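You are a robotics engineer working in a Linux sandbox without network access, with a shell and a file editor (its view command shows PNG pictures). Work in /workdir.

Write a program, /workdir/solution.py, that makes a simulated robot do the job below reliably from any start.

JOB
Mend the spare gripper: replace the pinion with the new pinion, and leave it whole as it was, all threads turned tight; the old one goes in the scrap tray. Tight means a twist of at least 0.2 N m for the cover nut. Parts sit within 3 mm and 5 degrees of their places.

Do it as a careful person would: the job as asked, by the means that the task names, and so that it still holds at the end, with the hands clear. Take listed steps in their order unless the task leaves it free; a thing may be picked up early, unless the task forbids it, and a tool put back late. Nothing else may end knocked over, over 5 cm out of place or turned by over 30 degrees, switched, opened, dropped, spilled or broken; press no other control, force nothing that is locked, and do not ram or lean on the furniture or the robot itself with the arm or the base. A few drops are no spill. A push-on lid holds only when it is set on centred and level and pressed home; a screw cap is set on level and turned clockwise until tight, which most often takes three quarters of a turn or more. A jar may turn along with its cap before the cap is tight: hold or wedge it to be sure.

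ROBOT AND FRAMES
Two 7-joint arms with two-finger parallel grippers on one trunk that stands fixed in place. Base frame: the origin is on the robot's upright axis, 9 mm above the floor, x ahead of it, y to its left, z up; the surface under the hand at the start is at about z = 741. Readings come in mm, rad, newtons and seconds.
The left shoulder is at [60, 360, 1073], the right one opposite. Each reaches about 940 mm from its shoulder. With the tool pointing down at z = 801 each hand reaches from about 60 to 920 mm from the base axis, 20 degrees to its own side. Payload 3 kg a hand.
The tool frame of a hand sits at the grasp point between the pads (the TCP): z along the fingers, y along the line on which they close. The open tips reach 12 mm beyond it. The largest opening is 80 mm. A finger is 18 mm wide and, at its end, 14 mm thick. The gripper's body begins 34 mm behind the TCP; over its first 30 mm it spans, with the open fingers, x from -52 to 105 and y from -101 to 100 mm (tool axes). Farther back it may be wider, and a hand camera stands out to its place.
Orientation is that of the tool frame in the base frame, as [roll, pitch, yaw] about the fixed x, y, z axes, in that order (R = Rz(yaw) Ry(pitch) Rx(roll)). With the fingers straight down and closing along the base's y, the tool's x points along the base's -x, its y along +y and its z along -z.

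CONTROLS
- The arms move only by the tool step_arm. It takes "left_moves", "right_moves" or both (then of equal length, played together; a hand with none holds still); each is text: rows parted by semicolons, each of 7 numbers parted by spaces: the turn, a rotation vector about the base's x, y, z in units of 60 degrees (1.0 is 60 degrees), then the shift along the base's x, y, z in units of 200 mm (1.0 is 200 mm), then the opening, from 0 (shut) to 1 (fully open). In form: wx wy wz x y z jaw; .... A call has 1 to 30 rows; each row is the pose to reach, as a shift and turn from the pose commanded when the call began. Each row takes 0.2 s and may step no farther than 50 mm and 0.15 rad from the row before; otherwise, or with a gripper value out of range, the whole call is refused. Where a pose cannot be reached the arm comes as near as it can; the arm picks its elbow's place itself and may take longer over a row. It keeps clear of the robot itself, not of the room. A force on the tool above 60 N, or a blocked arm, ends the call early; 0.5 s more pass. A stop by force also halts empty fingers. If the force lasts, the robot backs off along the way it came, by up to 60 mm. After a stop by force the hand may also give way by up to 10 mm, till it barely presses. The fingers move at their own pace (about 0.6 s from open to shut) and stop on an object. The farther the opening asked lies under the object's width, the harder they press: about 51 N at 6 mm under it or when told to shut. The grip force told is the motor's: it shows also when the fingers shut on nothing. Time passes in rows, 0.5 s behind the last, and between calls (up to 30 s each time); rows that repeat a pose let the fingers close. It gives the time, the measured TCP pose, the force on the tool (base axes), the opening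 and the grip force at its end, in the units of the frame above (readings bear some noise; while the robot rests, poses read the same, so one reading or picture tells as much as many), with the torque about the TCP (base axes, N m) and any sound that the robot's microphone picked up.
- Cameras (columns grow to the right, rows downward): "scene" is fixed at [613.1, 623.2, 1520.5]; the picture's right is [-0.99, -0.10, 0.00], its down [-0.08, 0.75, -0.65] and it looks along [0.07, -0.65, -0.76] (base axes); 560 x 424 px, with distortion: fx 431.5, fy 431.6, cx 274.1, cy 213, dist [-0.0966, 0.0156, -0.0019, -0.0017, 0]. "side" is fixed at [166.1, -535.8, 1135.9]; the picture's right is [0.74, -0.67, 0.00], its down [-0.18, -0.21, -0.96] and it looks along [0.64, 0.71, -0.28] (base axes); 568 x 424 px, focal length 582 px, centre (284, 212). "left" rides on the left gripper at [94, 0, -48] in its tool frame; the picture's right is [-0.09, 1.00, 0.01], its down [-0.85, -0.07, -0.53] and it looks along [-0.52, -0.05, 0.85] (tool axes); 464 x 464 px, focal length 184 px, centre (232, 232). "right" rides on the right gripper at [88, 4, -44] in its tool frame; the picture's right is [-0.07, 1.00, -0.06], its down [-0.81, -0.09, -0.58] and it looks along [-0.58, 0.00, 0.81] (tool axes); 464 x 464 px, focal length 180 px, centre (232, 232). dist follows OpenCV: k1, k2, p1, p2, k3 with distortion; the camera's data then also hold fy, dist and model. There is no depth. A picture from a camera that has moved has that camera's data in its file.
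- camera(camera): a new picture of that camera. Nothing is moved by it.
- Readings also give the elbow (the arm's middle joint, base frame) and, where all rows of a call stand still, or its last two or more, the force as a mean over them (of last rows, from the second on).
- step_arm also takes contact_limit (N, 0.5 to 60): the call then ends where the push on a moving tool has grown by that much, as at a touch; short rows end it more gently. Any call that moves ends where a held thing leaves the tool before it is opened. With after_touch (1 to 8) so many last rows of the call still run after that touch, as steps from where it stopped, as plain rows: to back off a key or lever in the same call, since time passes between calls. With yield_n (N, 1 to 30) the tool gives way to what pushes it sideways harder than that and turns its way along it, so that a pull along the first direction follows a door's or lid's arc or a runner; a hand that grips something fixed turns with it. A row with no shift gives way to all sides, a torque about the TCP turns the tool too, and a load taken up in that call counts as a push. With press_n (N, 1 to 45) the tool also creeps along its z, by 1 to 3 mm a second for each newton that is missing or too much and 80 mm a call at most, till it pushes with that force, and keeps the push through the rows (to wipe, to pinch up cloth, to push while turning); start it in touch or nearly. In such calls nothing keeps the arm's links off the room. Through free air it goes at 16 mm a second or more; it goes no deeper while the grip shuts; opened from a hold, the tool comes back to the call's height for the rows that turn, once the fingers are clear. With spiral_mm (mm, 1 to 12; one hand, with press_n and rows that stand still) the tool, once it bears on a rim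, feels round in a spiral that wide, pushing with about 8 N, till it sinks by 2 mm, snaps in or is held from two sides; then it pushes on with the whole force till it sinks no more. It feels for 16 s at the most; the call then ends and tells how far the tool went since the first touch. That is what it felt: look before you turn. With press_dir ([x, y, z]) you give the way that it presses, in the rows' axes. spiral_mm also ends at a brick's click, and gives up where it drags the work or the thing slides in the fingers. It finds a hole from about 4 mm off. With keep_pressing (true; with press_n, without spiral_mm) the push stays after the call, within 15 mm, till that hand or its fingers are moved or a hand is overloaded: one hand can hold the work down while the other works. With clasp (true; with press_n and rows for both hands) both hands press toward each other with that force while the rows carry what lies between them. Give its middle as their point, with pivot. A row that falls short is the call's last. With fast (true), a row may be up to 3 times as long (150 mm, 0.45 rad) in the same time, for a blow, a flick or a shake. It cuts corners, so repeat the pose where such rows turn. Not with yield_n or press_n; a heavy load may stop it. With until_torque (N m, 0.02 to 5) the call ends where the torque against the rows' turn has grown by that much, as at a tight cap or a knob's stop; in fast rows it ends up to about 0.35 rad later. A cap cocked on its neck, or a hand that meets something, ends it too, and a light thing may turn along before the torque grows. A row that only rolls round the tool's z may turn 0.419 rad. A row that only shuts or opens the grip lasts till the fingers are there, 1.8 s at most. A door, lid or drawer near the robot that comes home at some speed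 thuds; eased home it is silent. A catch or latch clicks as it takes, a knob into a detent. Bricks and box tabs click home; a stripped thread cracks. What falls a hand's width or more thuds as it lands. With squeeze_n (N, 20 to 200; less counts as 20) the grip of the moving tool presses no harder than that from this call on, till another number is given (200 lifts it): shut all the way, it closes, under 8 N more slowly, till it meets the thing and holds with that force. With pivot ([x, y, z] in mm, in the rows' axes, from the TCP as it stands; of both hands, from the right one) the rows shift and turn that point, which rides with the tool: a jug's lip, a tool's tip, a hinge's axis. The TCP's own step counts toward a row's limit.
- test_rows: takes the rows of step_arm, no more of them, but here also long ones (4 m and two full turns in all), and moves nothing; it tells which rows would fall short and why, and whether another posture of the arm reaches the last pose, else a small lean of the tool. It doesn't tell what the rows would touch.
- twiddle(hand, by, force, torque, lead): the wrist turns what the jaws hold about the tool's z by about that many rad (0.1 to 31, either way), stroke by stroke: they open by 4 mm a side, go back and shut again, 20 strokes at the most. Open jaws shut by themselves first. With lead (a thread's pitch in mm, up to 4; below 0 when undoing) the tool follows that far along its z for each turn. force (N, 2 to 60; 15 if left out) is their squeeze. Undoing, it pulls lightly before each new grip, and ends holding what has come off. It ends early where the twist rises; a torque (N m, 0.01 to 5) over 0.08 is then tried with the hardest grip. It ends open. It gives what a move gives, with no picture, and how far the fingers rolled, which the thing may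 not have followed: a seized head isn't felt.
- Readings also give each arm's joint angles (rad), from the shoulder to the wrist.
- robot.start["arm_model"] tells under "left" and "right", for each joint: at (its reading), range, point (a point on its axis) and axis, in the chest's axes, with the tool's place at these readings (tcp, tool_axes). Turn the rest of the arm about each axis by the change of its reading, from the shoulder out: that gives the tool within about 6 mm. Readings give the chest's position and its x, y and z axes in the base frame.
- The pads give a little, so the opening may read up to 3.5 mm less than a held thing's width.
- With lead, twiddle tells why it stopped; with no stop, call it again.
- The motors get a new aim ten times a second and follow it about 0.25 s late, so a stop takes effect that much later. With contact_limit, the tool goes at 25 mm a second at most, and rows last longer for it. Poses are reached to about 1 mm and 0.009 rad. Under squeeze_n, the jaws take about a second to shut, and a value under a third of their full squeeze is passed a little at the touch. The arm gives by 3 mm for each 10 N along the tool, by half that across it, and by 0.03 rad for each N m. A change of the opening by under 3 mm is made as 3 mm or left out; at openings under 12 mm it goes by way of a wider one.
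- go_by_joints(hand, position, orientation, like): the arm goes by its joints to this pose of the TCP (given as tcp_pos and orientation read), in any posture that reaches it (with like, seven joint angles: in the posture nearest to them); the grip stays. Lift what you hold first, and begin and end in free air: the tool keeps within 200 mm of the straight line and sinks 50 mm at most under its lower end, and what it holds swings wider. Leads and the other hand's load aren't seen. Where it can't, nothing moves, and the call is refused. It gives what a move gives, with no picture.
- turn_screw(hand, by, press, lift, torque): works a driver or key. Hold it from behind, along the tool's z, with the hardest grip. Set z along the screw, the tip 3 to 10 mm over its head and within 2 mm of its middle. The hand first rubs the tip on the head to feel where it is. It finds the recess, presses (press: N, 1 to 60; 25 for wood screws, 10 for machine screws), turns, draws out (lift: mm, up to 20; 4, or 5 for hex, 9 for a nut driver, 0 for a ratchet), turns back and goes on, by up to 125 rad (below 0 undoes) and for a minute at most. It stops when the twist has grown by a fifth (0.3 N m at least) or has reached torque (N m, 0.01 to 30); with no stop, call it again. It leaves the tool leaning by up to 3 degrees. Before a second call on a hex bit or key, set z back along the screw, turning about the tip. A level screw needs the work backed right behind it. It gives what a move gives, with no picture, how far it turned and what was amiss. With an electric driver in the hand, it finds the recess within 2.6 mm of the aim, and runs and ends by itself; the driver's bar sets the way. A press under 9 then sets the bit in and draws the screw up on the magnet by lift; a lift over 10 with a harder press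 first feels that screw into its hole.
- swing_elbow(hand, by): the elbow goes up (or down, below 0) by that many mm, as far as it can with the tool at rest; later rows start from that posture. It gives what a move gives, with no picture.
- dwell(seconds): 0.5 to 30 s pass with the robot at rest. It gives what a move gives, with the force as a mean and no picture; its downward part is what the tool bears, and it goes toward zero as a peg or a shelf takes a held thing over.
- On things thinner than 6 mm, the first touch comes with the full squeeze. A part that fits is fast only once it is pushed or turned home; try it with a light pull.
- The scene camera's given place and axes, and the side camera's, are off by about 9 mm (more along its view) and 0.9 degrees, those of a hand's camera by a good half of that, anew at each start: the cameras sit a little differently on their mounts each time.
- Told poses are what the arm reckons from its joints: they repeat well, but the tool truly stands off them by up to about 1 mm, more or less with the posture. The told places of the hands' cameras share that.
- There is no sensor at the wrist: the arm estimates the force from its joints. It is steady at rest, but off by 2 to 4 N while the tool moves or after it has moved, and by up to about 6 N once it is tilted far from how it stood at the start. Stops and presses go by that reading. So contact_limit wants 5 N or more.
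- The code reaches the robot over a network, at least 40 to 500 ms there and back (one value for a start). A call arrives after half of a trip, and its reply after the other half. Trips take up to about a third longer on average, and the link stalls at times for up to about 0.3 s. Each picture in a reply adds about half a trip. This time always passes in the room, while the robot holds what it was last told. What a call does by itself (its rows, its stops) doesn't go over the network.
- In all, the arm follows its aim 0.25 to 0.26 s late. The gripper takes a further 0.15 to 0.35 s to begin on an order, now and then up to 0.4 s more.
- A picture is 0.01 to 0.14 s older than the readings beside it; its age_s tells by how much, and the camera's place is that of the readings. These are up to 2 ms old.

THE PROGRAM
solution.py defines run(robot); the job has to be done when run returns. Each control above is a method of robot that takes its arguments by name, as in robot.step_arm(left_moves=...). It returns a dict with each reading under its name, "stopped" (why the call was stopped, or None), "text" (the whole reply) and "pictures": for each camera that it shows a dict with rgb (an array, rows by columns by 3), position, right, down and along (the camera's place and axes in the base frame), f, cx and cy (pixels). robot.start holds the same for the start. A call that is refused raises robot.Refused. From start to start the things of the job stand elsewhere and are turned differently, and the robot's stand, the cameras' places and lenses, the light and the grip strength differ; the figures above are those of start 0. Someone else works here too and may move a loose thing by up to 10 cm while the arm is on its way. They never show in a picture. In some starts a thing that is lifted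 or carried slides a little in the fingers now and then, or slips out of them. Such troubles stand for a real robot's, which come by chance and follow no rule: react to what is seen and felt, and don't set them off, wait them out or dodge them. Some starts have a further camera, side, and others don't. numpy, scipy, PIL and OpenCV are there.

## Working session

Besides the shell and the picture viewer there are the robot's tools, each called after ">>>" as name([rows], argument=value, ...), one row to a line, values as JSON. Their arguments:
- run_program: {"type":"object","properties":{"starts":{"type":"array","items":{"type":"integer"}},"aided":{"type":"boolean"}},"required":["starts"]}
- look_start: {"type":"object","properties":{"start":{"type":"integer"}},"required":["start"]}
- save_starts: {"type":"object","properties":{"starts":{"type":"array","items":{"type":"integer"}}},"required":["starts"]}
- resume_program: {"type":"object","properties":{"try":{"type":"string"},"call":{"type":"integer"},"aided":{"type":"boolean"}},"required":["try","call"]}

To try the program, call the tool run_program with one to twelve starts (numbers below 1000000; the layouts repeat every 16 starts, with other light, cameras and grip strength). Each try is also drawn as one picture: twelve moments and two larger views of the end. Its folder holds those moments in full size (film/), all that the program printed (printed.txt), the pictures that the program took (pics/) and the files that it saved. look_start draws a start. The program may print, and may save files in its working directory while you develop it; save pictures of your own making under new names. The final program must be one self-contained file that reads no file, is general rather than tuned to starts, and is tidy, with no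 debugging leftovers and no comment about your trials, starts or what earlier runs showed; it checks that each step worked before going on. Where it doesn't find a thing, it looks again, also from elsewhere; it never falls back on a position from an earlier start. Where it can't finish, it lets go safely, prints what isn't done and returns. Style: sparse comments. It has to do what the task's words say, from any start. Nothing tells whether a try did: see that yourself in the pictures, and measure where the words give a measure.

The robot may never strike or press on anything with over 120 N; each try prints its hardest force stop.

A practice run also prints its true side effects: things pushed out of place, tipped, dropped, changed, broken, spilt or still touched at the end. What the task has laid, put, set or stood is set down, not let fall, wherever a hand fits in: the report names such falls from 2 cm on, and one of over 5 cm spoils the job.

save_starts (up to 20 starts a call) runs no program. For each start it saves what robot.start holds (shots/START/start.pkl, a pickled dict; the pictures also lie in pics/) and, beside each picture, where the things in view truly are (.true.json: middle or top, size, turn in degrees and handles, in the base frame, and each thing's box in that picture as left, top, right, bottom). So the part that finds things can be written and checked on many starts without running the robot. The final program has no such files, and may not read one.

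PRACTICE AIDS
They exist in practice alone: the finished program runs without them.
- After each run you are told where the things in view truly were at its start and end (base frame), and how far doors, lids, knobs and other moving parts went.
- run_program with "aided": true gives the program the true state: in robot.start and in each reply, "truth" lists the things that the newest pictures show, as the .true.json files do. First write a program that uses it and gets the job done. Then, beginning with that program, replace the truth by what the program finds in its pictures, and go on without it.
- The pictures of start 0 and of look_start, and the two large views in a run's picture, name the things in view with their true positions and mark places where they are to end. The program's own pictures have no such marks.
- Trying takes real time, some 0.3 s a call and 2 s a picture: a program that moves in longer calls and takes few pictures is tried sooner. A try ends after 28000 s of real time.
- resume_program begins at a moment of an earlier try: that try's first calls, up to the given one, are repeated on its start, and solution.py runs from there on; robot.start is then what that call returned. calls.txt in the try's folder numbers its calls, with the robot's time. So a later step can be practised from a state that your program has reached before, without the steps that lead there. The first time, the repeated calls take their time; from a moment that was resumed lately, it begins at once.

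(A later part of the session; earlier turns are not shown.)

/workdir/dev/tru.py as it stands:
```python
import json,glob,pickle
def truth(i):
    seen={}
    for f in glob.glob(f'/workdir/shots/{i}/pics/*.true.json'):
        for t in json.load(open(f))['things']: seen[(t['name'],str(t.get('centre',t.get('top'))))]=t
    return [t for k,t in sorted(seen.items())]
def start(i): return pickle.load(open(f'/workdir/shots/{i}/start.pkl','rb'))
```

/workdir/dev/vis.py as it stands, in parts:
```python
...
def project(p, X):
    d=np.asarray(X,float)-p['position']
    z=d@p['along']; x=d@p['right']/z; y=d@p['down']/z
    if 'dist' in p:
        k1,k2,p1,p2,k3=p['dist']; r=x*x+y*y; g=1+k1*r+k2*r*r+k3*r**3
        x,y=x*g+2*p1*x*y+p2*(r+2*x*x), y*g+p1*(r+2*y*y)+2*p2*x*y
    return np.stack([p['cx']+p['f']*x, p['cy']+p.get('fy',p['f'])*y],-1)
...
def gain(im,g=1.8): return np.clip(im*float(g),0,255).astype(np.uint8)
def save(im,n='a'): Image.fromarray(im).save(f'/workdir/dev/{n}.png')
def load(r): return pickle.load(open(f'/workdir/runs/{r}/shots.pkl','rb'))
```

View /workdir/dev/a.png

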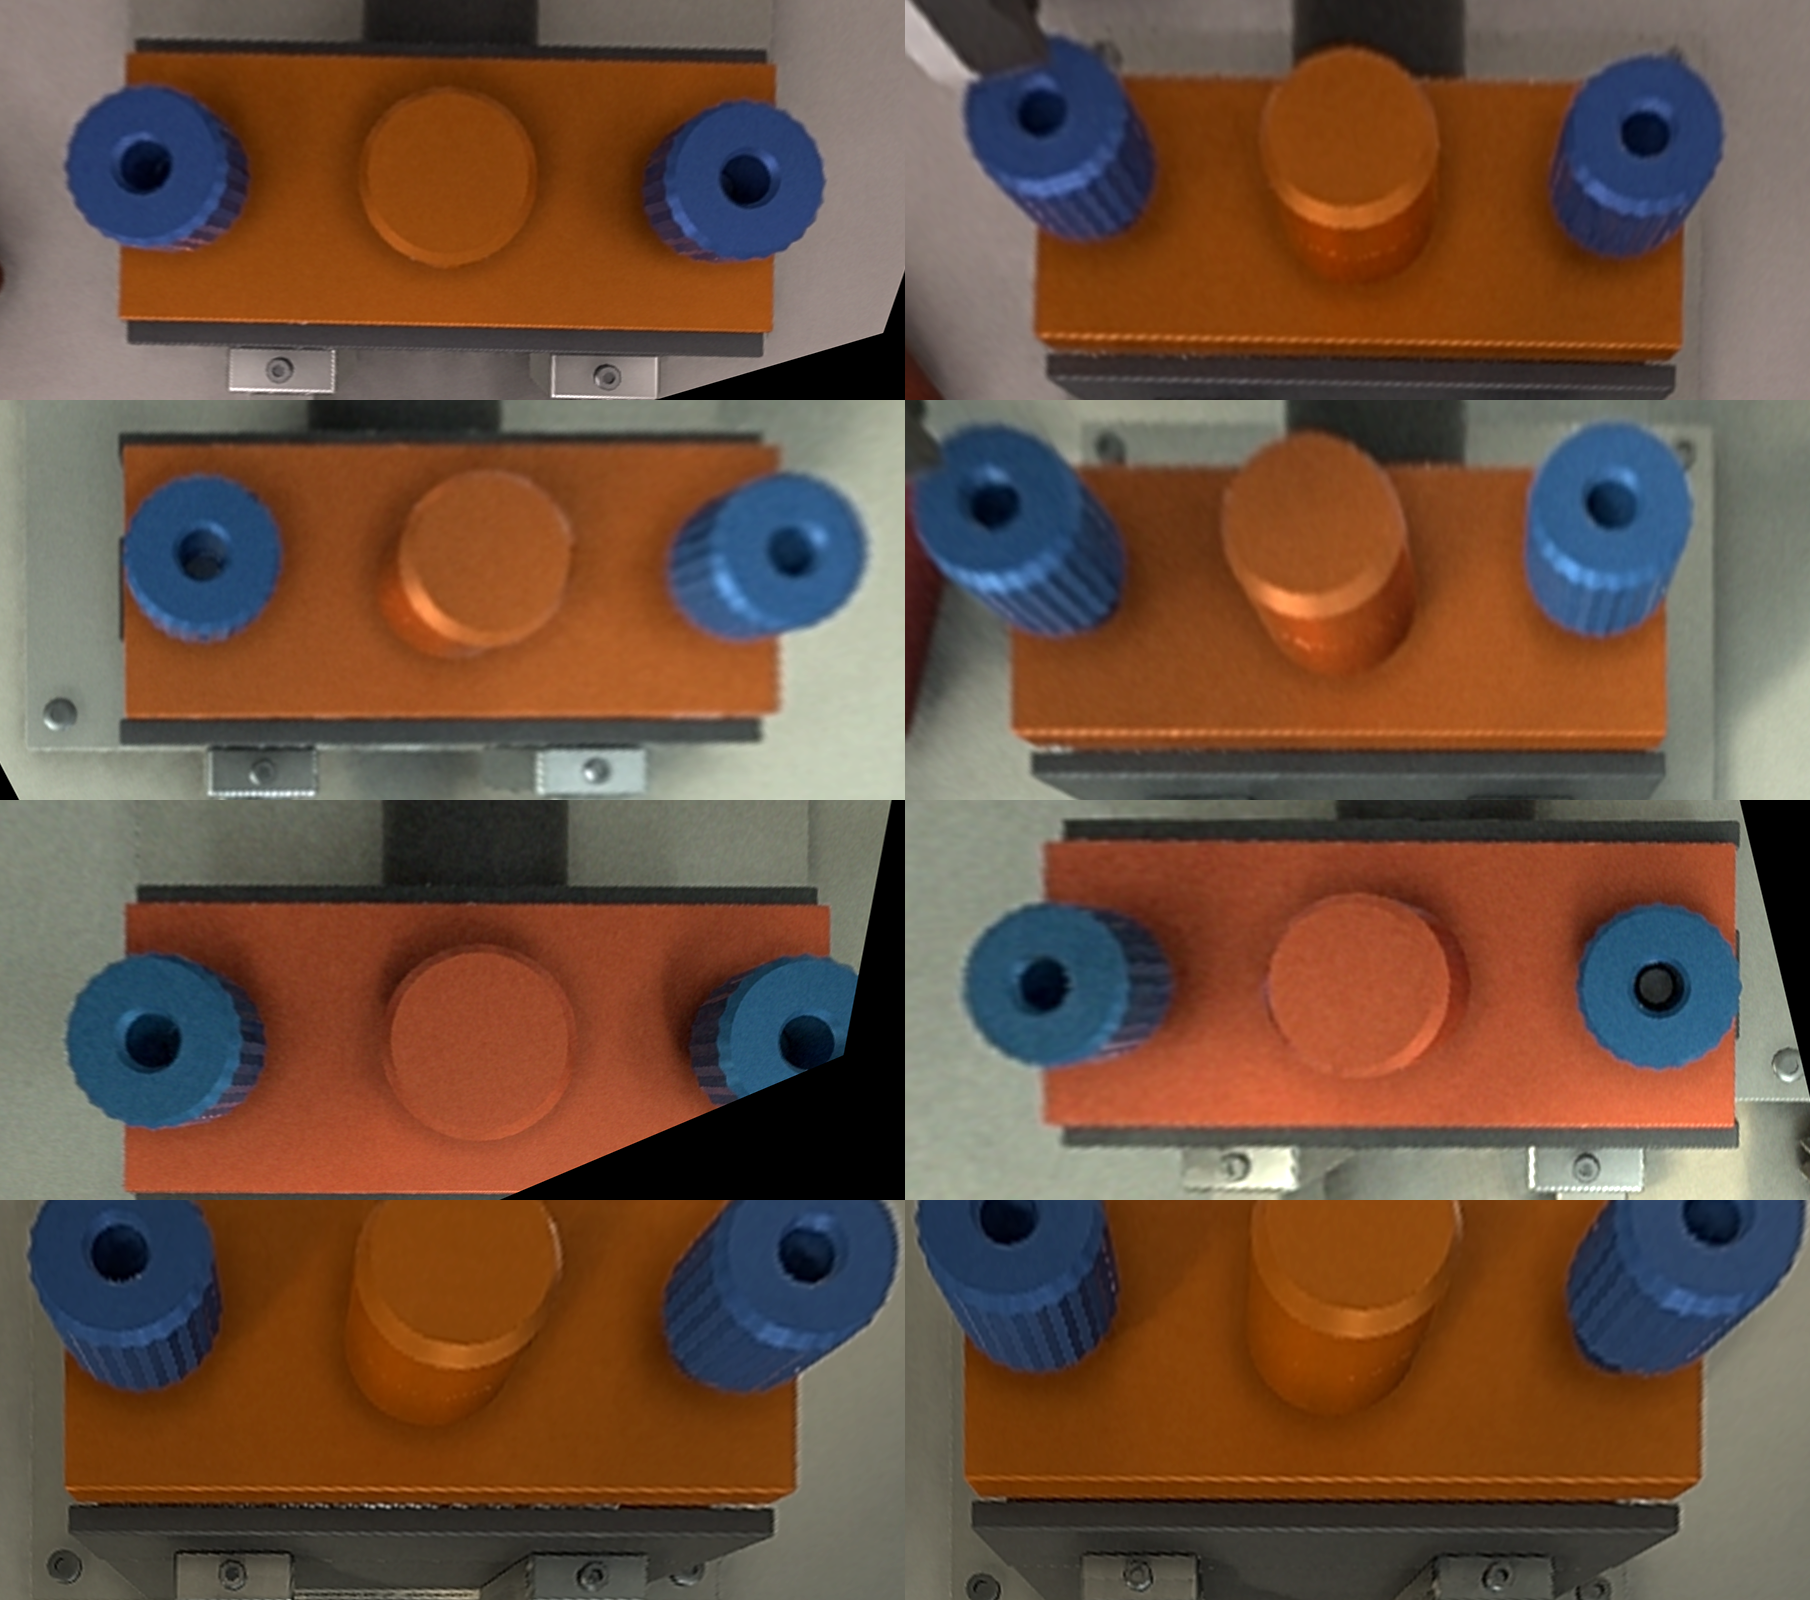

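```bash
cd /workdir/dev; cat >> vis.py <<'E'
def crop(p,X,rad,sz=300,g=None):
    q=project(p,X); w=rad*p['f']/((np.array(X)-p['position'])@p['along'])
    M=np.array([[2*w/sz,0,q[0]-.5-w],[0,2*w/sz,q[1]-.5-w]])
    im=cv2.warpAffine(p['rgb'],M,(sz,sz),flags=cv2.INTER_CUBIC|cv2.WARP_INVERSE_MAP)
    return gain(im,g or min(3,200/max(1,np.percentile(im,98))))
E
python3 -c "
from vis import *
cols=[]
for r in [0,1,5,6,10,11]:
    S=load('014_start%d'%r); col=[]
    for k in (8,9,10):
        p=S[k]; t=[t for t in p['truth'] if t['name']=='new pinion'][0]
        col.append(crop(p,t['centre'],30))
    cols.append(np.vstack(col))
save(np.hstack(cols))
"
```

```text
(no output)
```

View /workdir/dev/a.png

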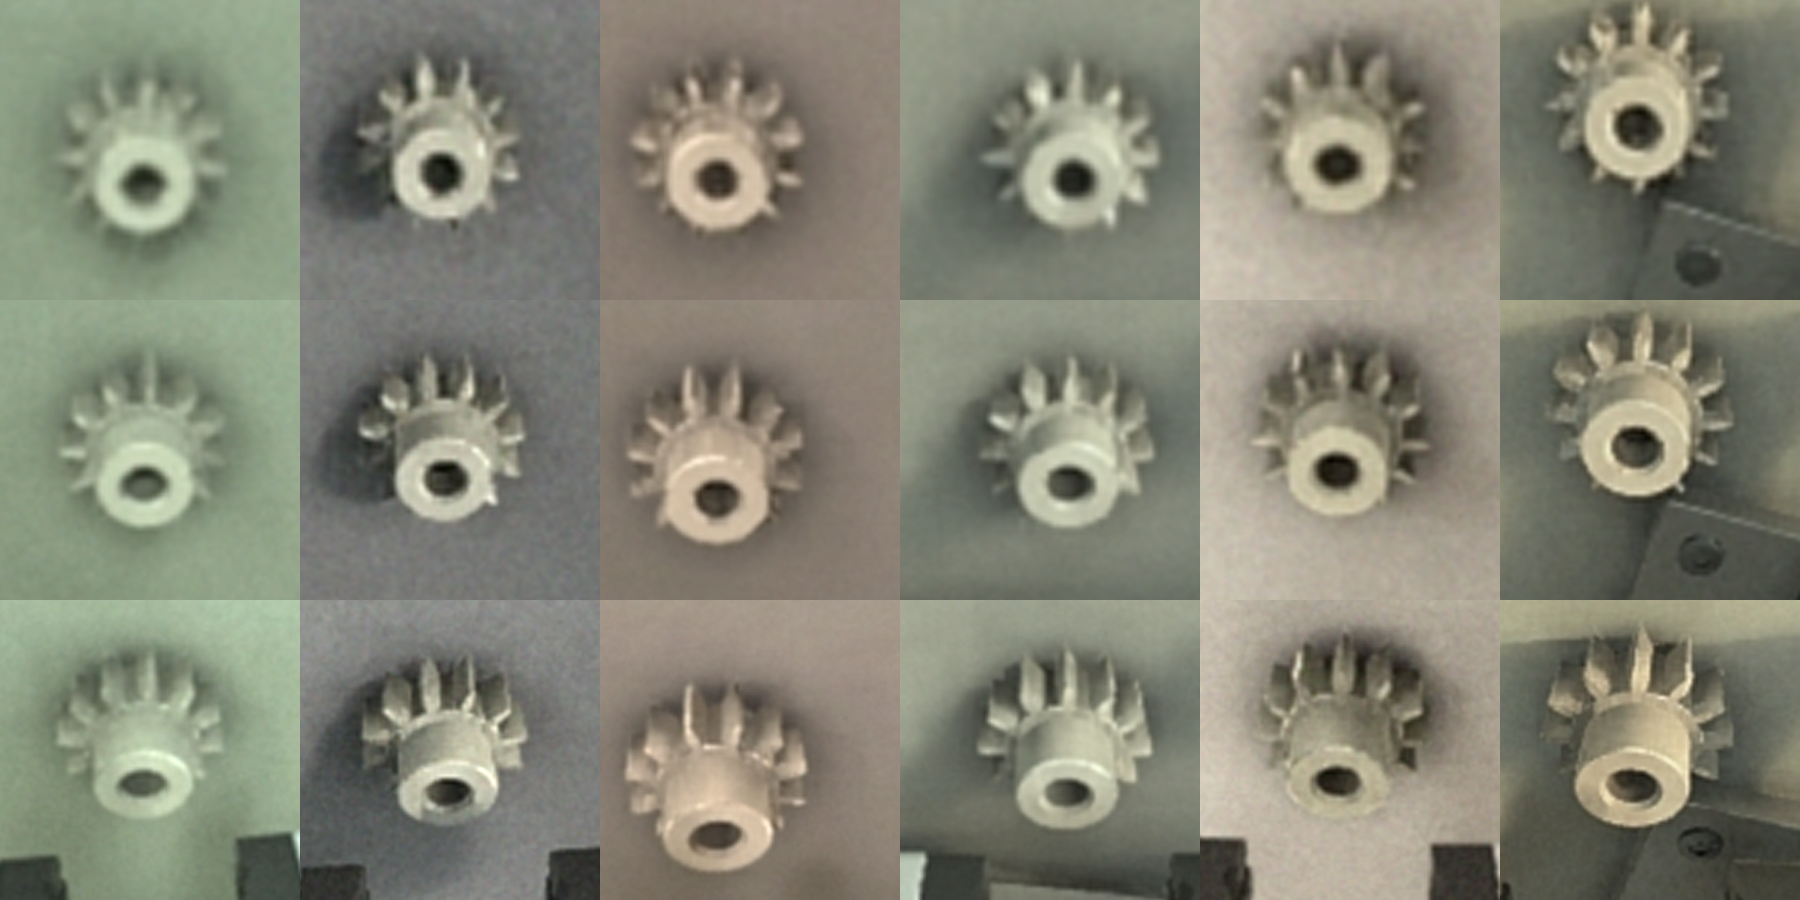

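```bash
cd /workdir/dev; mkdir -p src; cat > src/a_geom.py <<'E'
"""Replace the pinion of the spare gripper and close it up again. Lengths are in mm."""
import itertools
import math

import cv2
import numpy as np
from scipy import ndimage
from scipy.optimize import minimize
from scipy.spatial.transform import Rotation

UP = np.array([0.0, 0.0, 1.0])
FLIP = np.diag([-1.0, 1.0, -1.0])


class Failed(Exception):
    """A step cannot be finished."""


class Dropped(Exception):
    """The held part has left the fingers."""


# ---------------------------------------------------------------- geometry

def vec(*values):
    return np.array(values, float)


def norm(v):
    return float(np.linalg.norm(v))


def unit(v):
    return np.asarray(v, float) / max(norm(v), 1e-9)


def flat(v):
    return vec(v[0], v[1], 0)


def at_height(p, z):
    return vec(p[0], p[1], z)


def heading(v):
    return math.atan2(v[1], v[0])


def toward(angle):
    return vec(math.cos(angle), math.sin(angle), 0)


def wrap(angle, period=2 * math.pi):
    return (angle + period / 2) % period - period / 2


def turn(rotvec):
    return cv2.Rodrigues(np.array(rotvec, float))[0]


def turn_of(R):
    return Rotation.from_matrix(R).as_rotvec()


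def about_z(angle):
    return turn(angle * UP)


def between(a, b):
    """The shortest turn that takes direction a to direction b."""
    axis = np.cross(a, b)
    return turn(unit(axis) * math.atan2(norm(axis), a @ b))


def downward(yaw):
    """Fingers down; at yaw 0 the jaws close along y and the camera is on the robot's side."""
    return about_z(yaw) @ FLIP


class Pose:
    def __init__(self, p=(0, 0, 0), R=None):
        self.p = np.array(p, float)
        self.R = np.eye(3) if R is None else R

    def __call__(self, points):
        return np.asarray(points, float) @ self.R.T + self.p

    def __mul__(self, other):
        return Pose(self(other.p), self.R @ other.R)

    def inverse(self):
        return Pose(-self.p @ self.R, self.R.T)

    def local(self, points):
        return (np.asarray(points, float) - self.p) @ self.R

    def shifted(self, shift):
        return Pose(self.p + shift, self.R)

    @property
    def yaw(self):
        return math.atan2(-self.R[0, 1], self.R[1, 1])

    @property
    def tilt(self):
        return math.acos(np.clip(self.R[2, 2], -1, 1))


def ring(radius, z, count=48, y=0.0):
    a = np.arange(count) * 2 * math.pi / count
    return np.c_[radius * np.cos(a), y + radius * np.sin(a), np.full(count, float(z))]


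def lathe(*profile):
    return np.vstack([ring(r, z) for r, z in profile])


def corners(low, high):
    return np.array(list(itertools.product(*zip(low, high))), float)
E
cat > src/b_vision.py <<'E'


# ---------------------------------------------------------------- pictures

def ramp(x, low, high):
    return np.clip((x - low) / (high - low), 0, 1).astype(np.float32)


def sample(image, uv):
    uv = np.asarray(uv, np.float32)
    shape = uv.shape[:-1]
    if uv.ndim != 3:
        uv = uv.reshape(-1, shape[-1] if shape else 1, 2)
    out = cv2.remap(image, uv[..., 0], uv[..., 1], cv2.INTER_LINEAR, borderMode=cv2.BORDER_REPLICATE)
    return out.reshape(shape + image.shape[2:])


def hand_boxes(width):
    """The fingers and the palm as boxes in the tool frame."""
    boxes = [(vec(-33, -102, -110), vec(33, 102, -34))]
    for low, high in (((-9, 0, -10), (9, 14, 12)), ((-10, 5, -22), (10, 21, -10)), ((-11, 3, -34), (11, 27, -22))):
        low, high = vec(*low) + (0, width / 2, 0), vec(*high) + (0, width / 2, 0)
        boxes += [(low, high), (vec(low[0], -high[1], low[2]), vec(high[0], -low[1], high[2]))]
    return boxes


def blocked(eye, points, boxes, margin=0.0):
    """Tells for each point whether a box lies between it and the eye."""
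    rays = points - eye
    rays = np.where(np.abs(rays) < 1e-6, 1e-6, rays)
    hit = np.zeros(points.shape[:-1], bool)
    for low, high in boxes:
        a, b = (low - margin - eye) / rays, (high + margin - eye) / rays
        hit |= np.maximum(np.minimum(a, b).max(-1), 0) < np.minimum(np.maximum(a, b).min(-1), 1)
    return hit


class View:
    """A hand camera's picture, white-balanced, with the poses at which it was taken."""

    def __init__(self, picture, tool, width, mount=None):
        rgb = picture["rgb"].astype(np.float32)
        coarse = cv2.blur(rgb, (5, 5))[::4, ::4].reshape(-1, 3) + 1
        rgb /= np.median(coarse / coarse.mean(1, keepdims=True), axis=0) * np.median(coarse.mean(1))
        self.rgb = rgb
        self.grey = rgb.mean(2)
        r, g, b = cv2.split(cv2.GaussianBlur(rgb, (0, 0), 0.7))
        self.hue = np.arctan2(1.732 * (g - b), 2 * r - g - b)
        self.warmth = (r - np.minimum(g, b)) / (r + np.minimum(g, b) + 0.15)
        self.colour = {"blue": ramp((b - r) / (b + r + 0.15), 0.10, 0.22), "warm": ramp(self.warmth, 0.24, 0.40)}
        axes = np.array([picture[k] for k in ("right", "down", "along")], float).T
        self.told = Pose(picture["position"], Rotation.from_matrix(axes).as_matrix())
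        self.f = float(picture["f"])
        self.centre = vec(picture["cx"], picture["cy"]) - 0.5
        self.tool, self.width = tool, width
        self.remount(mount)

    def remount(self, mount):
        self.camera = self.told * (mount or Pose())

    def project(self, points):
        q = self.camera.local(points)
        return self.centre + self.f * q[..., :2] / np.maximum(q[..., 2:], 1.0)

    def on_plane(self, uv, z):
        uv = (np.asarray(uv, float) - self.centre) / self.f
        rays = np.concatenate([uv, np.ones_like(uv[..., :1])], -1) @ self.camera.R.T
        return self.camera.p + rays * (z - self.camera.p[2]) / np.minimum(rays[..., 2:], -1e-3)

    def sees(self, points, margin=3.0):
        uv = self.project(points)
        inside = ((uv > 3) & (uv < vec(*self.grey.shape[::-1]) - 4)).all(-1)
        eye, points = self.tool.local(self.camera.p), self.tool.local(points)
        return inside & ~blocked(eye, points, hand_boxes(self.width), margin)


class Shape:
    """A part as convex solids of one colour; its origin is the middle of its foot."""

    def __init__(self, colour, solids):
        self.colour, self.solids = colour, solids
        self.points = np.vstack(solids)


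def outline(view, points):
    hull = cv2.convexHull(view.project(points).astype(np.float32), returnPoints=False)[:, 0]
    return hull, view.project(points[hull])


def depth_inside(polygon, uv):
    edge = np.roll(polygon, -1, 0) - polygon
    normal = np.c_[edge[:, 1], -edge[:, 0]] / (np.linalg.norm(edge, axis=1, keepdims=True) + 1e-9)
    return ((polygon * normal).sum(1) - uv @ normal.T).min(1)


def contour(view, parts, index, scale, margin):
    """Visible points (in the part's frame) of a part's silhouette and their outward normals in the picture."""
    shape, pose = parts[index]
    hulls = [[outline(view, p(solid * scale)) for solid in s.solids] for s, p in parts]
    points, normals = [], []
    for k, (solid, (order, polygon)) in enumerate(zip(shape.solids, hulls[index])):
        edge = np.roll(polygon, -1, 0) - polygon
        length = np.linalg.norm(edge, axis=1) + 1e-9
        ends = np.cumsum(length)
        along = np.linspace(0, ends[-1], int(np.clip(ends[-1] / 2, 16, 140)), endpoint=False)
        i = np.searchsorted(ends, along)
        rest = ((ends[i] - along) / length[i])[:, None]
        point = rest * solid[order[i]] + (1 - rest) * solid[np.roll(order, -1)[i]]
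        world = pose(point * scale)
        uv, keep = view.project(world), view.sees(world, margin)
        for j, others in enumerate(hulls):
            for m, (_, other) in enumerate(others):
                if (j, m) != (index, k):
                    middle = parts[j][1](parts[j][0].solids[m].mean(0) * scale)
                    in_front = middle[2] > pose.p[2] and (j == index or middle[2] > world[:, 2].min() - 5)
                    if j == index or in_front:
                        keep &= depth_inside(other, uv) < -1.5
        points.append(point[keep])
        normals.append((np.c_[edge[i, 1], -edge[i, 0]] / length[i, None])[keep])
    return np.vstack(points), np.vstack(normals)


def find_edges(view, colour, uv, normals, span):
    """How far along each normal the colour ends, and whether it does."""
    steps = np.arange(-span - 2, span + 2.01, 0.5)
    share = sample(view.colour[colour], uv[:, None] + normals[:, None] * steps[:, None])
    drop = (share[:, :-8] + share[:, 2:-6] - share[:, 6:-2] - share[:, 8:]) / 2
    best = (drop - 0.2 * np.abs(steps[4:-4]) / span).argmax(1)
    offset = steps[4:-4][best]
    fine = np.linspace(-2, 2, 9)
    for _ in range(2):
        rgb = sample(view.rgb, uv[:, None] + normals[:, None] * (offset[:, None] + fine)[..., None])
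        slope = np.maximum((np.diff(rgb, axis=1) * (rgb[:, -1:] - rgb[:, :1])).sum(2), 0) ** 2 + 1e-12
        offset = offset + slope @ (fine[1:] - 0.25) / slope.sum(1)
    return offset, drop[np.arange(len(uv)), best] > 0.55


def fit_outlines(views, model, start, spread, spans=(12, 8, 5, 3, 2, 2), margin=3.0):
    """Fits model(x) -> (parts, scale, mount) to colour edges; gives x and the share of edges that agree."""
    start, spread = np.array(start, float), np.array(spread, float)
    x, agree = start.copy(), 0.0

    def place(values):
        parts, scale, mount = model(values)
        if mount is not None:
            for view in views:
                view.remount(mount)
        return parts, scale

    def misfit(values):
        parts, scale = place(values)
        return np.concatenate([(view.project(parts[i][1](points * scale)) * normals).sum(1) - goal
                               for view, i, points, normals, goal in matches])

    for span in spans:
        parts, scale = place(x)
        matches, total = [], 0
        for view, i in itertools.product(views, range(len(parts))):
            points, normals = contour(view, parts, i, scale, margin)
            if len(points):
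                uv = view.project(parts[i][1](points * scale))
                offset, ok = find_edges(view, parts[i][0].colour, uv, normals, span)
                matches.append((view, i, points[ok], normals[ok], ((uv * normals).sum(1) + offset)[ok]))
                total += len(points)
        if sum(len(m[2]) for m in matches) < 12:
            return x, 0.0
        for _ in range(3):
            error = misfit(x)
            slopes = np.array([(misfit(x + d * 1e-3) - error) * 1e3 for d in np.diag(spread)])
            weighted = slopes / (1 + (error / (0.25 * span)) ** 2) / span ** 2
            x -= spread * np.linalg.solve(weighted @ slopes.T + np.eye(len(x)), weighted @ error + (x - start) / spread)
        agree = float((np.abs(misfit(x)) < 1.0).sum()) / total
    return x, agree
E
cat > lib.py <<'E'
import glob,pickle,sys,time
import numpy as np
np.set_printoptions(suppress=True,precision=2,linewidth=220)
exec(''.join(open(f).read() for f in sorted(glob.glob('/workdir/dev/src/*.py'))))
from PIL import Image
def load(r): return pickle.load(open(f'/workdir/runs/{r}/shots.pkl','rb'))
def V(p,mount=None): return View(p,Pose(p['tcp'],p['R']),p['width'],mount)
def save(im,n='a'): Image.fromarray(im).save(f'/workdir/dev/{n}.png')
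def show(v,X,rad,sz=400,pts=(),g=110):
    q=v.project(np.array(X,float)); w=rad*v.f/v.camera.local(X)[2]; k=2*w/sz
    im=cv2.warpAffine(v.rgb,np.array([[k,0,q[0]-w],[0,k,q[1]-w]]),(sz,sz),flags=cv2.INTER_CUBIC|cv2.WARP_INVERSE_MAP)
    im=np.clip(im*g,0,255).astype(np.uint8)
    if len(pts):
        for u in (v.project(np.array(pts,float))-q+w)/k:
            if abs(u).max()<1e4: cv2.circle(im,(int(round(u[0])),int(round(u[1]))),1,(0,255,0),-1)
    return im
def cpts(v,parts,s,m=3): return np.vstack([parts[i][1](contour(v,parts,i,s,m)[0]*s) for i in range(len(parts))])
def tile(ims,c):
    ims=list(ims); ims+= [np.zeros_like(ims[0])]*(-len(ims)%c)
    return np.vstack([np.hstack(ims[i:i+c]) for i in range(0,len(ims),c)])
E
cat > t_dims.py <<'E'
from lib import *
from tru import truth
res=[]
for r in [0,1,3,5,6,9,10,11]:
    S=load('014_start%d'%r); T=truth(r); cov=[t for t in T if t['name']=='gear cover'][0]
    for h in ['right','left']:
        vs=[V(p) for p in S if p['cam']==h][:8]
        def model(x):
            hw,th,sp,nr,n0,n1,kr,kz,ff=x[13:]
            for v in vs: v.f=f0*(1+ff)
            C=Shape('warm',[corners((-hw,-70,0),(hw,70,th)),lathe((kr,th),(kr,kz-2),(kr-2,kz))])
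            N=Shape('blue',[lathe((nr-1.2,n0),(nr,n0+1.2),(nr,n1-1.2),(nr-1.2,n1))])
            P=Pose(x[:3],about_z(x[3])); s=x[4]
            return [(C,P)]+[(N,P*Pose((0,k*sp*s,6*s+dz))) for k,dz in((-1,x[5]),(1,x[6]))],s,Pose(x[7:10],turn(x[10:13]))
        f0=vs[0].f
        nuts=sorted([t for t in T if 'nut' in t['name']],key=lambda t:t['centre'][1])
        dz=[((n['yaw']-cov['yaw']+3)%360-3)/240 for n in nuts]
        dz=[d+1.5*round((n['centre'][2]-cov['centre'][2]-3.3-d)/1.5) for d,n in zip(dz,nuts)]
        x0=cov['centre'][:2]+[cov['foot_top_z'][0],math.radians(cov['yaw']+90),cov['size'][0]/140]+dz+[0]*6+[28.8,5,53.4,14.4,5,17.3,16.6,22.7,0]
        sp=[20,20,20,.2,.1,.01,.01,6,6,6,.015,.015,.015]
        t=time.time()
        x,a=fit_outlines(vs,model,x0,sp+[1e-3]*8+[1e-6],(16,12,8,5,3),6)
        x,a=fit_outlines(vs,model,x,sp+[2]*8+[1e-6],(5,3,2,2,2))
        print(r,h,'%.2f'%a,x[:3]-x0[:3],'%.2f %.1f'%(math.degrees(x[3]-x0[3]),140*(x[4]-x0[4])),x[7:10],np.degrees(x[10:13]),x[13:21],'%.1fs'%(time.time()-t))
        res.append(x[13:21])
        if r==6 and h=='right':
            parts,s,_=model(x); save(tile([show(v,x[:3]+[0,0,8],85,600,cpts(v,parts,s)) for v in vs[:6]],3))
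print(np.median(res,0))
E
python3 t_dims.py
```

```text
0 right 0.92 [-0.23 -0.79 -1.14] 0.16 0.3 [ 2.02 -0.19 -8.88] [ 0.45 -0.16 -0.06] [28.8   5.   53.56 14.4   5.   17.3  16.6  22.7 ] 0.5s
0 left 0.90 [-0.8  -1.42 -0.88] 0.38 0.1 [-2.61  1.96 -1.74] [0.71 0.58 0.01] [28.8   5.   53.45 14.4   5.   17.3  16.6  22.7 ] 0.6s
1 right 0.92 [-0.1  -0.23 -0.84] -0.35 0.2 [0.22 0.35 0.01] [0.24 0.17 0.7 ] [28.8  5.  53.4 14.4  5.  17.3 16.6 22.7] 0.6s
1 left 0.96 [-0.1  -0.61 -0.26] -0.14 0.0 [ 4.09  4.77 -1.79] [ 0.08  0.11 -0.18] [28.8   5.   53.51 14.4   5.   17.3  16.6  22.7 ] 0.6s
3 right 0.87 [0.29 0.48 0.05] -0.55 0.5 [-0.31  1.1  -7.92] [-0.36  0.44 -0.37] [28.8   5.   53.42 14.4   5.   17.3  16.6  22.7 ] 0.6s
3 left 0.88 [-0.68 -0.52  0.02] -0.31 0.2 [ 4.08  3.66 -8.13] [0.1  0.75 0.51] [28.8   5.   53.48 14.4   5.   17.3  16.6  22.7 ] 0.6s
5 right 0.86 [ 0.01 -0.61  0.34] 0.75 0.4 [ 5.3  -4.25 12.94] [ 0.41  0.25 -0.31] [28.8   5.   53.51 14.4   5.   17.3  16.6  22.7 ] 0.6s
5 left 0.89 [-0.12  0.1  -0.45] 0.28 0.6 [-2.13  2.63 -9.35] [ 0.04 -0.04  0.86] [28.8  5.  53.6 14.4  5.  17.3 16.6 22.7] 0.5s
6 right 0.90 [ 0.35 -0.14 -1.  ] 0.55 0.6 [-3.57 -0.62 -4.23] [ 0.01 -0.04 -0.56] [28.8   5.   53.42 14.4   5.   17.3  16.6  22.7 ] 0.6s
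6 left 0.86 [-0.15 -0.09 -1.08] -0.12 0.6 [0.22 6.03 5.93] [ 0.38 -0.7   0.26] [28.8   5.   53.34 14.4   5.   17.3  16.6  22.7 ] 0.6s
9 right 0.90 [-0.28 -0.26  0.11] -0.36 0.1 [ 1.47  5.91 -5.7 ] [ 0.36 -0.23 -0.56] [28.8   5.   53.61 14.4   5.   17.3  16.6  22.7 ] 0.5s
9 left 0.93 [0.85 0.69 0.28] -0.34 1.2 [-7.32 -5.99  2.69] [0.48 0.01 0.06] [28.8   5.   53.45 14.4   5.   17.3  16.6  22.7 ] 0.6s
10 right 0.83 [-0.04 -0.24 -0.32] 0.39 1.0 [ 1.74  1.54 -2.92] [-0.08 -0.11  0.52] [28.8   5.   53.54 14.4   5.   17.3  16.6  22.7 ] 0.6s
10 left 0.88 [ 0.03  0.02 -0.38] 0.38 0.7 [ 6.38  2.12 10.83] [-0.09  0.13  0.45] [28.8   5.   53.48 14.4   5.   17.3  16.6  22.7 ] 0.6s
11 right 0.86 [-0.28  0.27  0.94] 0.23 -0.5 [ 0.6   5.27 13.4 ] [ 0.22  0.25 -0.27] [28.8  5.  53.5 14.4  5.  17.3 16.6 22.7] 0.6s
11 left 0.89 [-0.51  0.02 -0.07] 0.10 -0.4 [-3.47  3.35  6.19] [ 0.14 -0.41  0.15] [28.8   5.   53.48 14.4   5.   17.3  16.6  22.7 ] 0.6s
[28.8   5.   53.48 14.4   5.   17.3  16.6  22.7 ]
```

View /workdir/dev/a.png

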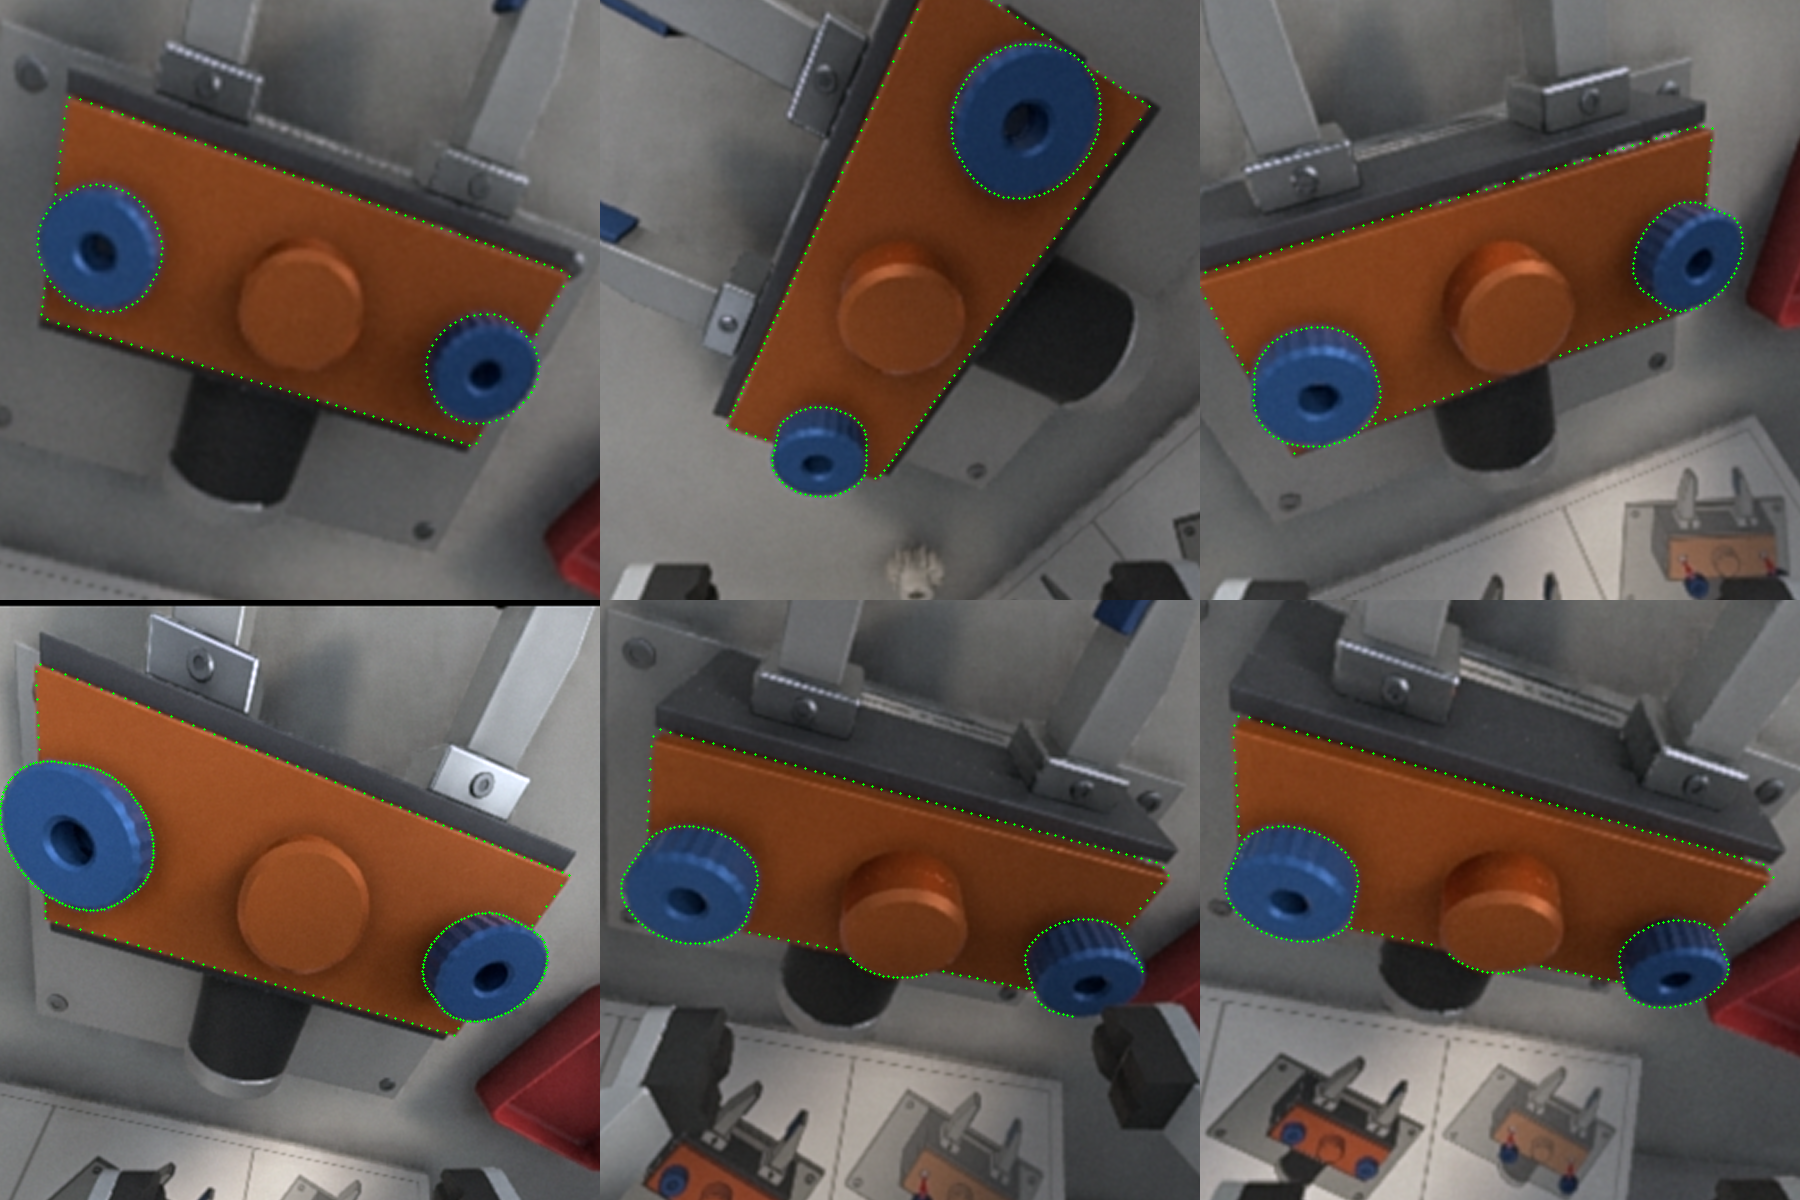

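```bash
cd /workdir/dev; cat > t_dims.py <<'E'
from lib import *
from tru import truth
D=np.array([28.8,5,53.48,14.4,5,17.3,16.6,22.7,1.2,1.2]); data=[]
def mk(D):
    hw,th,sp,nr,n0,n1,kr,kz,c0,c1=D
    C=Shape('warm',[corners((-hw,-70,0),(hw,70,th)),lathe((kr,th),(kr,kz-2),(kr-2,kz))])
    N=Shape('blue',[lathe((nr-c0,n0),(nr,n0+c0),(nr,n1-c1),(nr-c1,n1))])
    def model(x):
        P=Pose(x[:3],about_z(x[3])); s=x[4]
        return [(C,P)]+[(N,P*Pose((0,k*sp*s,6*s+dz))) for k,dz in((-1,x[5]),(1,x[6]))],s,Pose(x[7:10],turn(x[10:13]))
    return model
sp=[20,20,20,.2,.1,.01,.01,8,8,10,.015,.015,.015]
for r in [0,1,3,5,6,9,10,11]:
    S=load('014_start%d'%r); T=truth(r); cov=[t for t in T if t['name']=='gear cover'][0]
    h='left' if r in(0,9) else 'right'
    vs=[V(p) for p in S if p['cam']==h][:8]
    nuts=sorted([t for t in T if 'nut' in t['name']],key=lambda t:t['centre'][1])
    dz=[((n['yaw']-cov['yaw']+3)%360-3)/240 for n in nuts]
    dz=[d+1.5*round((n['centre'][2]-cov['centre'][2]-3.3-d)/1.5) for d,n in zip(dz,nuts)]
    x0=cov['centre'][:2]+[cov['foot_top_z'][0],math.radians(cov['yaw']+90),cov['size'][0]/140]+dz+[0]*6
    x,a=fit_outlines(vs,mk(D),x0,sp,(16,12,8,5,3,2),6); data.append([vs,x,x0,[t for t in T if t['name']=='new pinion'][0]['foot_top_z'][0]])
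def cost(D):
    e=[]
    for d in data:
        vs,x=d[:2]; m=mk(D)
        x,a=fit_outlines(vs,m,x,sp,(2,)); d[1]=x
        parts,s,mo=m(x)
        for v in vs:
            v.remount(mo)
            for i in range(3):
                P,N=contour(v,parts,i,s,3)
                if len(P):
                    o,ok=find_edges(v,parts[i][0].colour,v.project(parts[i][1](P*s)),N,2); e+=list(np.minimum(o[ok]**2,2))
    return np.mean(e)
for it in range(5):
    for k in range(len(D)):
        d=np.eye(len(D))[k]*(.25 if k in(0,2,3) else .5); a,b,c=cost(D-d),cost(D),cost(D+d)
        if a+c>2*b: D=D+d*np.clip((a-c)/(2*(a+c-2*b)),-2,2)
    print(D,math.sqrt(cost(D)))
print([(round(d[1][2]-d[2][2],1),round((d[1][2]-d[3])/d[1][4],1),round((d[2][2]-d[3])/d[2][4],1)) for d in data])
pickle.dump([d[1] for d in data],open('cal.pkl','wb'))
E
time python3 t_dims.py
```

```text
[28.88  5.59 53.63 14.44  5.   17.04 16.41 22.69  1.07  1.26] 0.4969983649504215
[28.82  5.55 53.63 14.47  5.02 16.94 16.3  22.68  1.03  1.29] 0.49164095623921283
[28.83  5.47 53.63 14.48  5.01 16.88 16.25 22.67  1.    1.32] 0.4888312078167187
[28.84  5.4  53.64 14.49  4.99 16.84 16.19 22.67  0.98  1.35] 0.4870035993552121
[28.85  5.34 53.64 14.5   4.96 16.82 16.16 22.66  0.96  1.37] 0.4855532872279071
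[(np.float64(-0.6), np.float64(61.5), 62.0), (np.float64(-0.5), np.float64(61.5), 62.0), (np.float64(0.4), np.float64(61.6), 61.3), (np.float64(0.6), np.float64(62.2), 61.7), (np.float64(-0.6), np.float64(61.2), 62.0), (np.float64(0.6), np.float64(61.8), 61.6), (np.float64(-0.0), np.float64(61.1), 61.6), (np.float64(1.1), np.float64(62.1), 60.6)]
real	1m19.998s
user	1m19.530s
sys	0m0.500s
```

```bash
cd /workdir/dev; cat > src/c_parts.py <<'E'


# ---------------------------------------------------------------- the parts, at scale 1

DECK = 60.0          # the cover's seat above the table
PLATE = 5.3          # the cover's thickness
STUD = 52.0          # the studs' distance from the shaft
PITCH = 1.5
COVER = Shape("warm", [corners((-28, -68, 0), (28, 68, PLATE)), lathe((16, PLATE), (16, 20), (14, 22))])
NUT = Shape("blue", [lathe((13.1, 4.8), (14.05, 5.8), (14.05, 15.1), (12.8, 16.4))])
FIXTURE = [(vec(*low), vec(*high)) for low, high in (
    ((-34, -69, -60), (34, 69, 0)), ((-50, -95, -60), (95, 95, -54)), ((34, -27, -60), (90, 27, 0)),
    ((-120, -48, -40), (-34, 48, -10)))]


def assembly(x):
    """The closed gripper from its place, yaw, scale, the nuts' lifts and the camera's mount."""
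    frame, scale = Pose(x[:3], about_z(x[3])), x[4]
    nuts = [(NUT, frame * Pose((0, side * STUD * scale, 5.8 * scale + lift))) for side, lift in zip((-1, 1), x[5:7])]
    return [(COVER, frame)] + nuts, scale, Pose(x[7:10], turn(x[10:13]))
E
cat > t_fix.py <<'E'
from lib import *
from tru import truth
def calib(r,h,run='014'):
    S=load(run+'_start%d'%r); T=truth(r%16); cov=[t for t in T if t['name']=='gear cover'][0]
    vs=[V(p) for p in S if p['cam']==h]
    x0=cov['centre'][:2]+[cov['foot_top_z'][0],math.radians(cov['yaw']+90),cov['size'][0]/136,0,0]+[0]*6
    x,a=fit_outlines(vs[:8],assembly,x0,[20,20,20,.2,.1,2,2,8,8,10,.015,.015,.015],(16,12,8,5,3,2,2),5)
    for v in vs: v.remount(assembly(x)[2])
    return vs,x
def wire(b):
    P=[]
    c=corners(*b)
    for i in range(8):
        for j in (1,2,4):
            if not i&j: P+=list(np.linspace(c[i],c[i|j],int(norm(c[i]-c[i|j])/5)+1))
    return np.array(P)
if __name__=='__main__':
    ims=[]
    for r,h,ks in [(6,'right',(0,1,4)),(11,'right',(7,9,10))]:
        vs,x=calib(r,h); F=Pose(x[:3],about_z(x[3]))
        for k in ks: ims.append(show(vs[k],F((-15,0,-30)),125,640,F(np.vstack([wire(b) for b in FIXTURE])*x[4])))
    save(tile(ims,3))
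E
python3 t_fix.py
```

```text
(no output)
```

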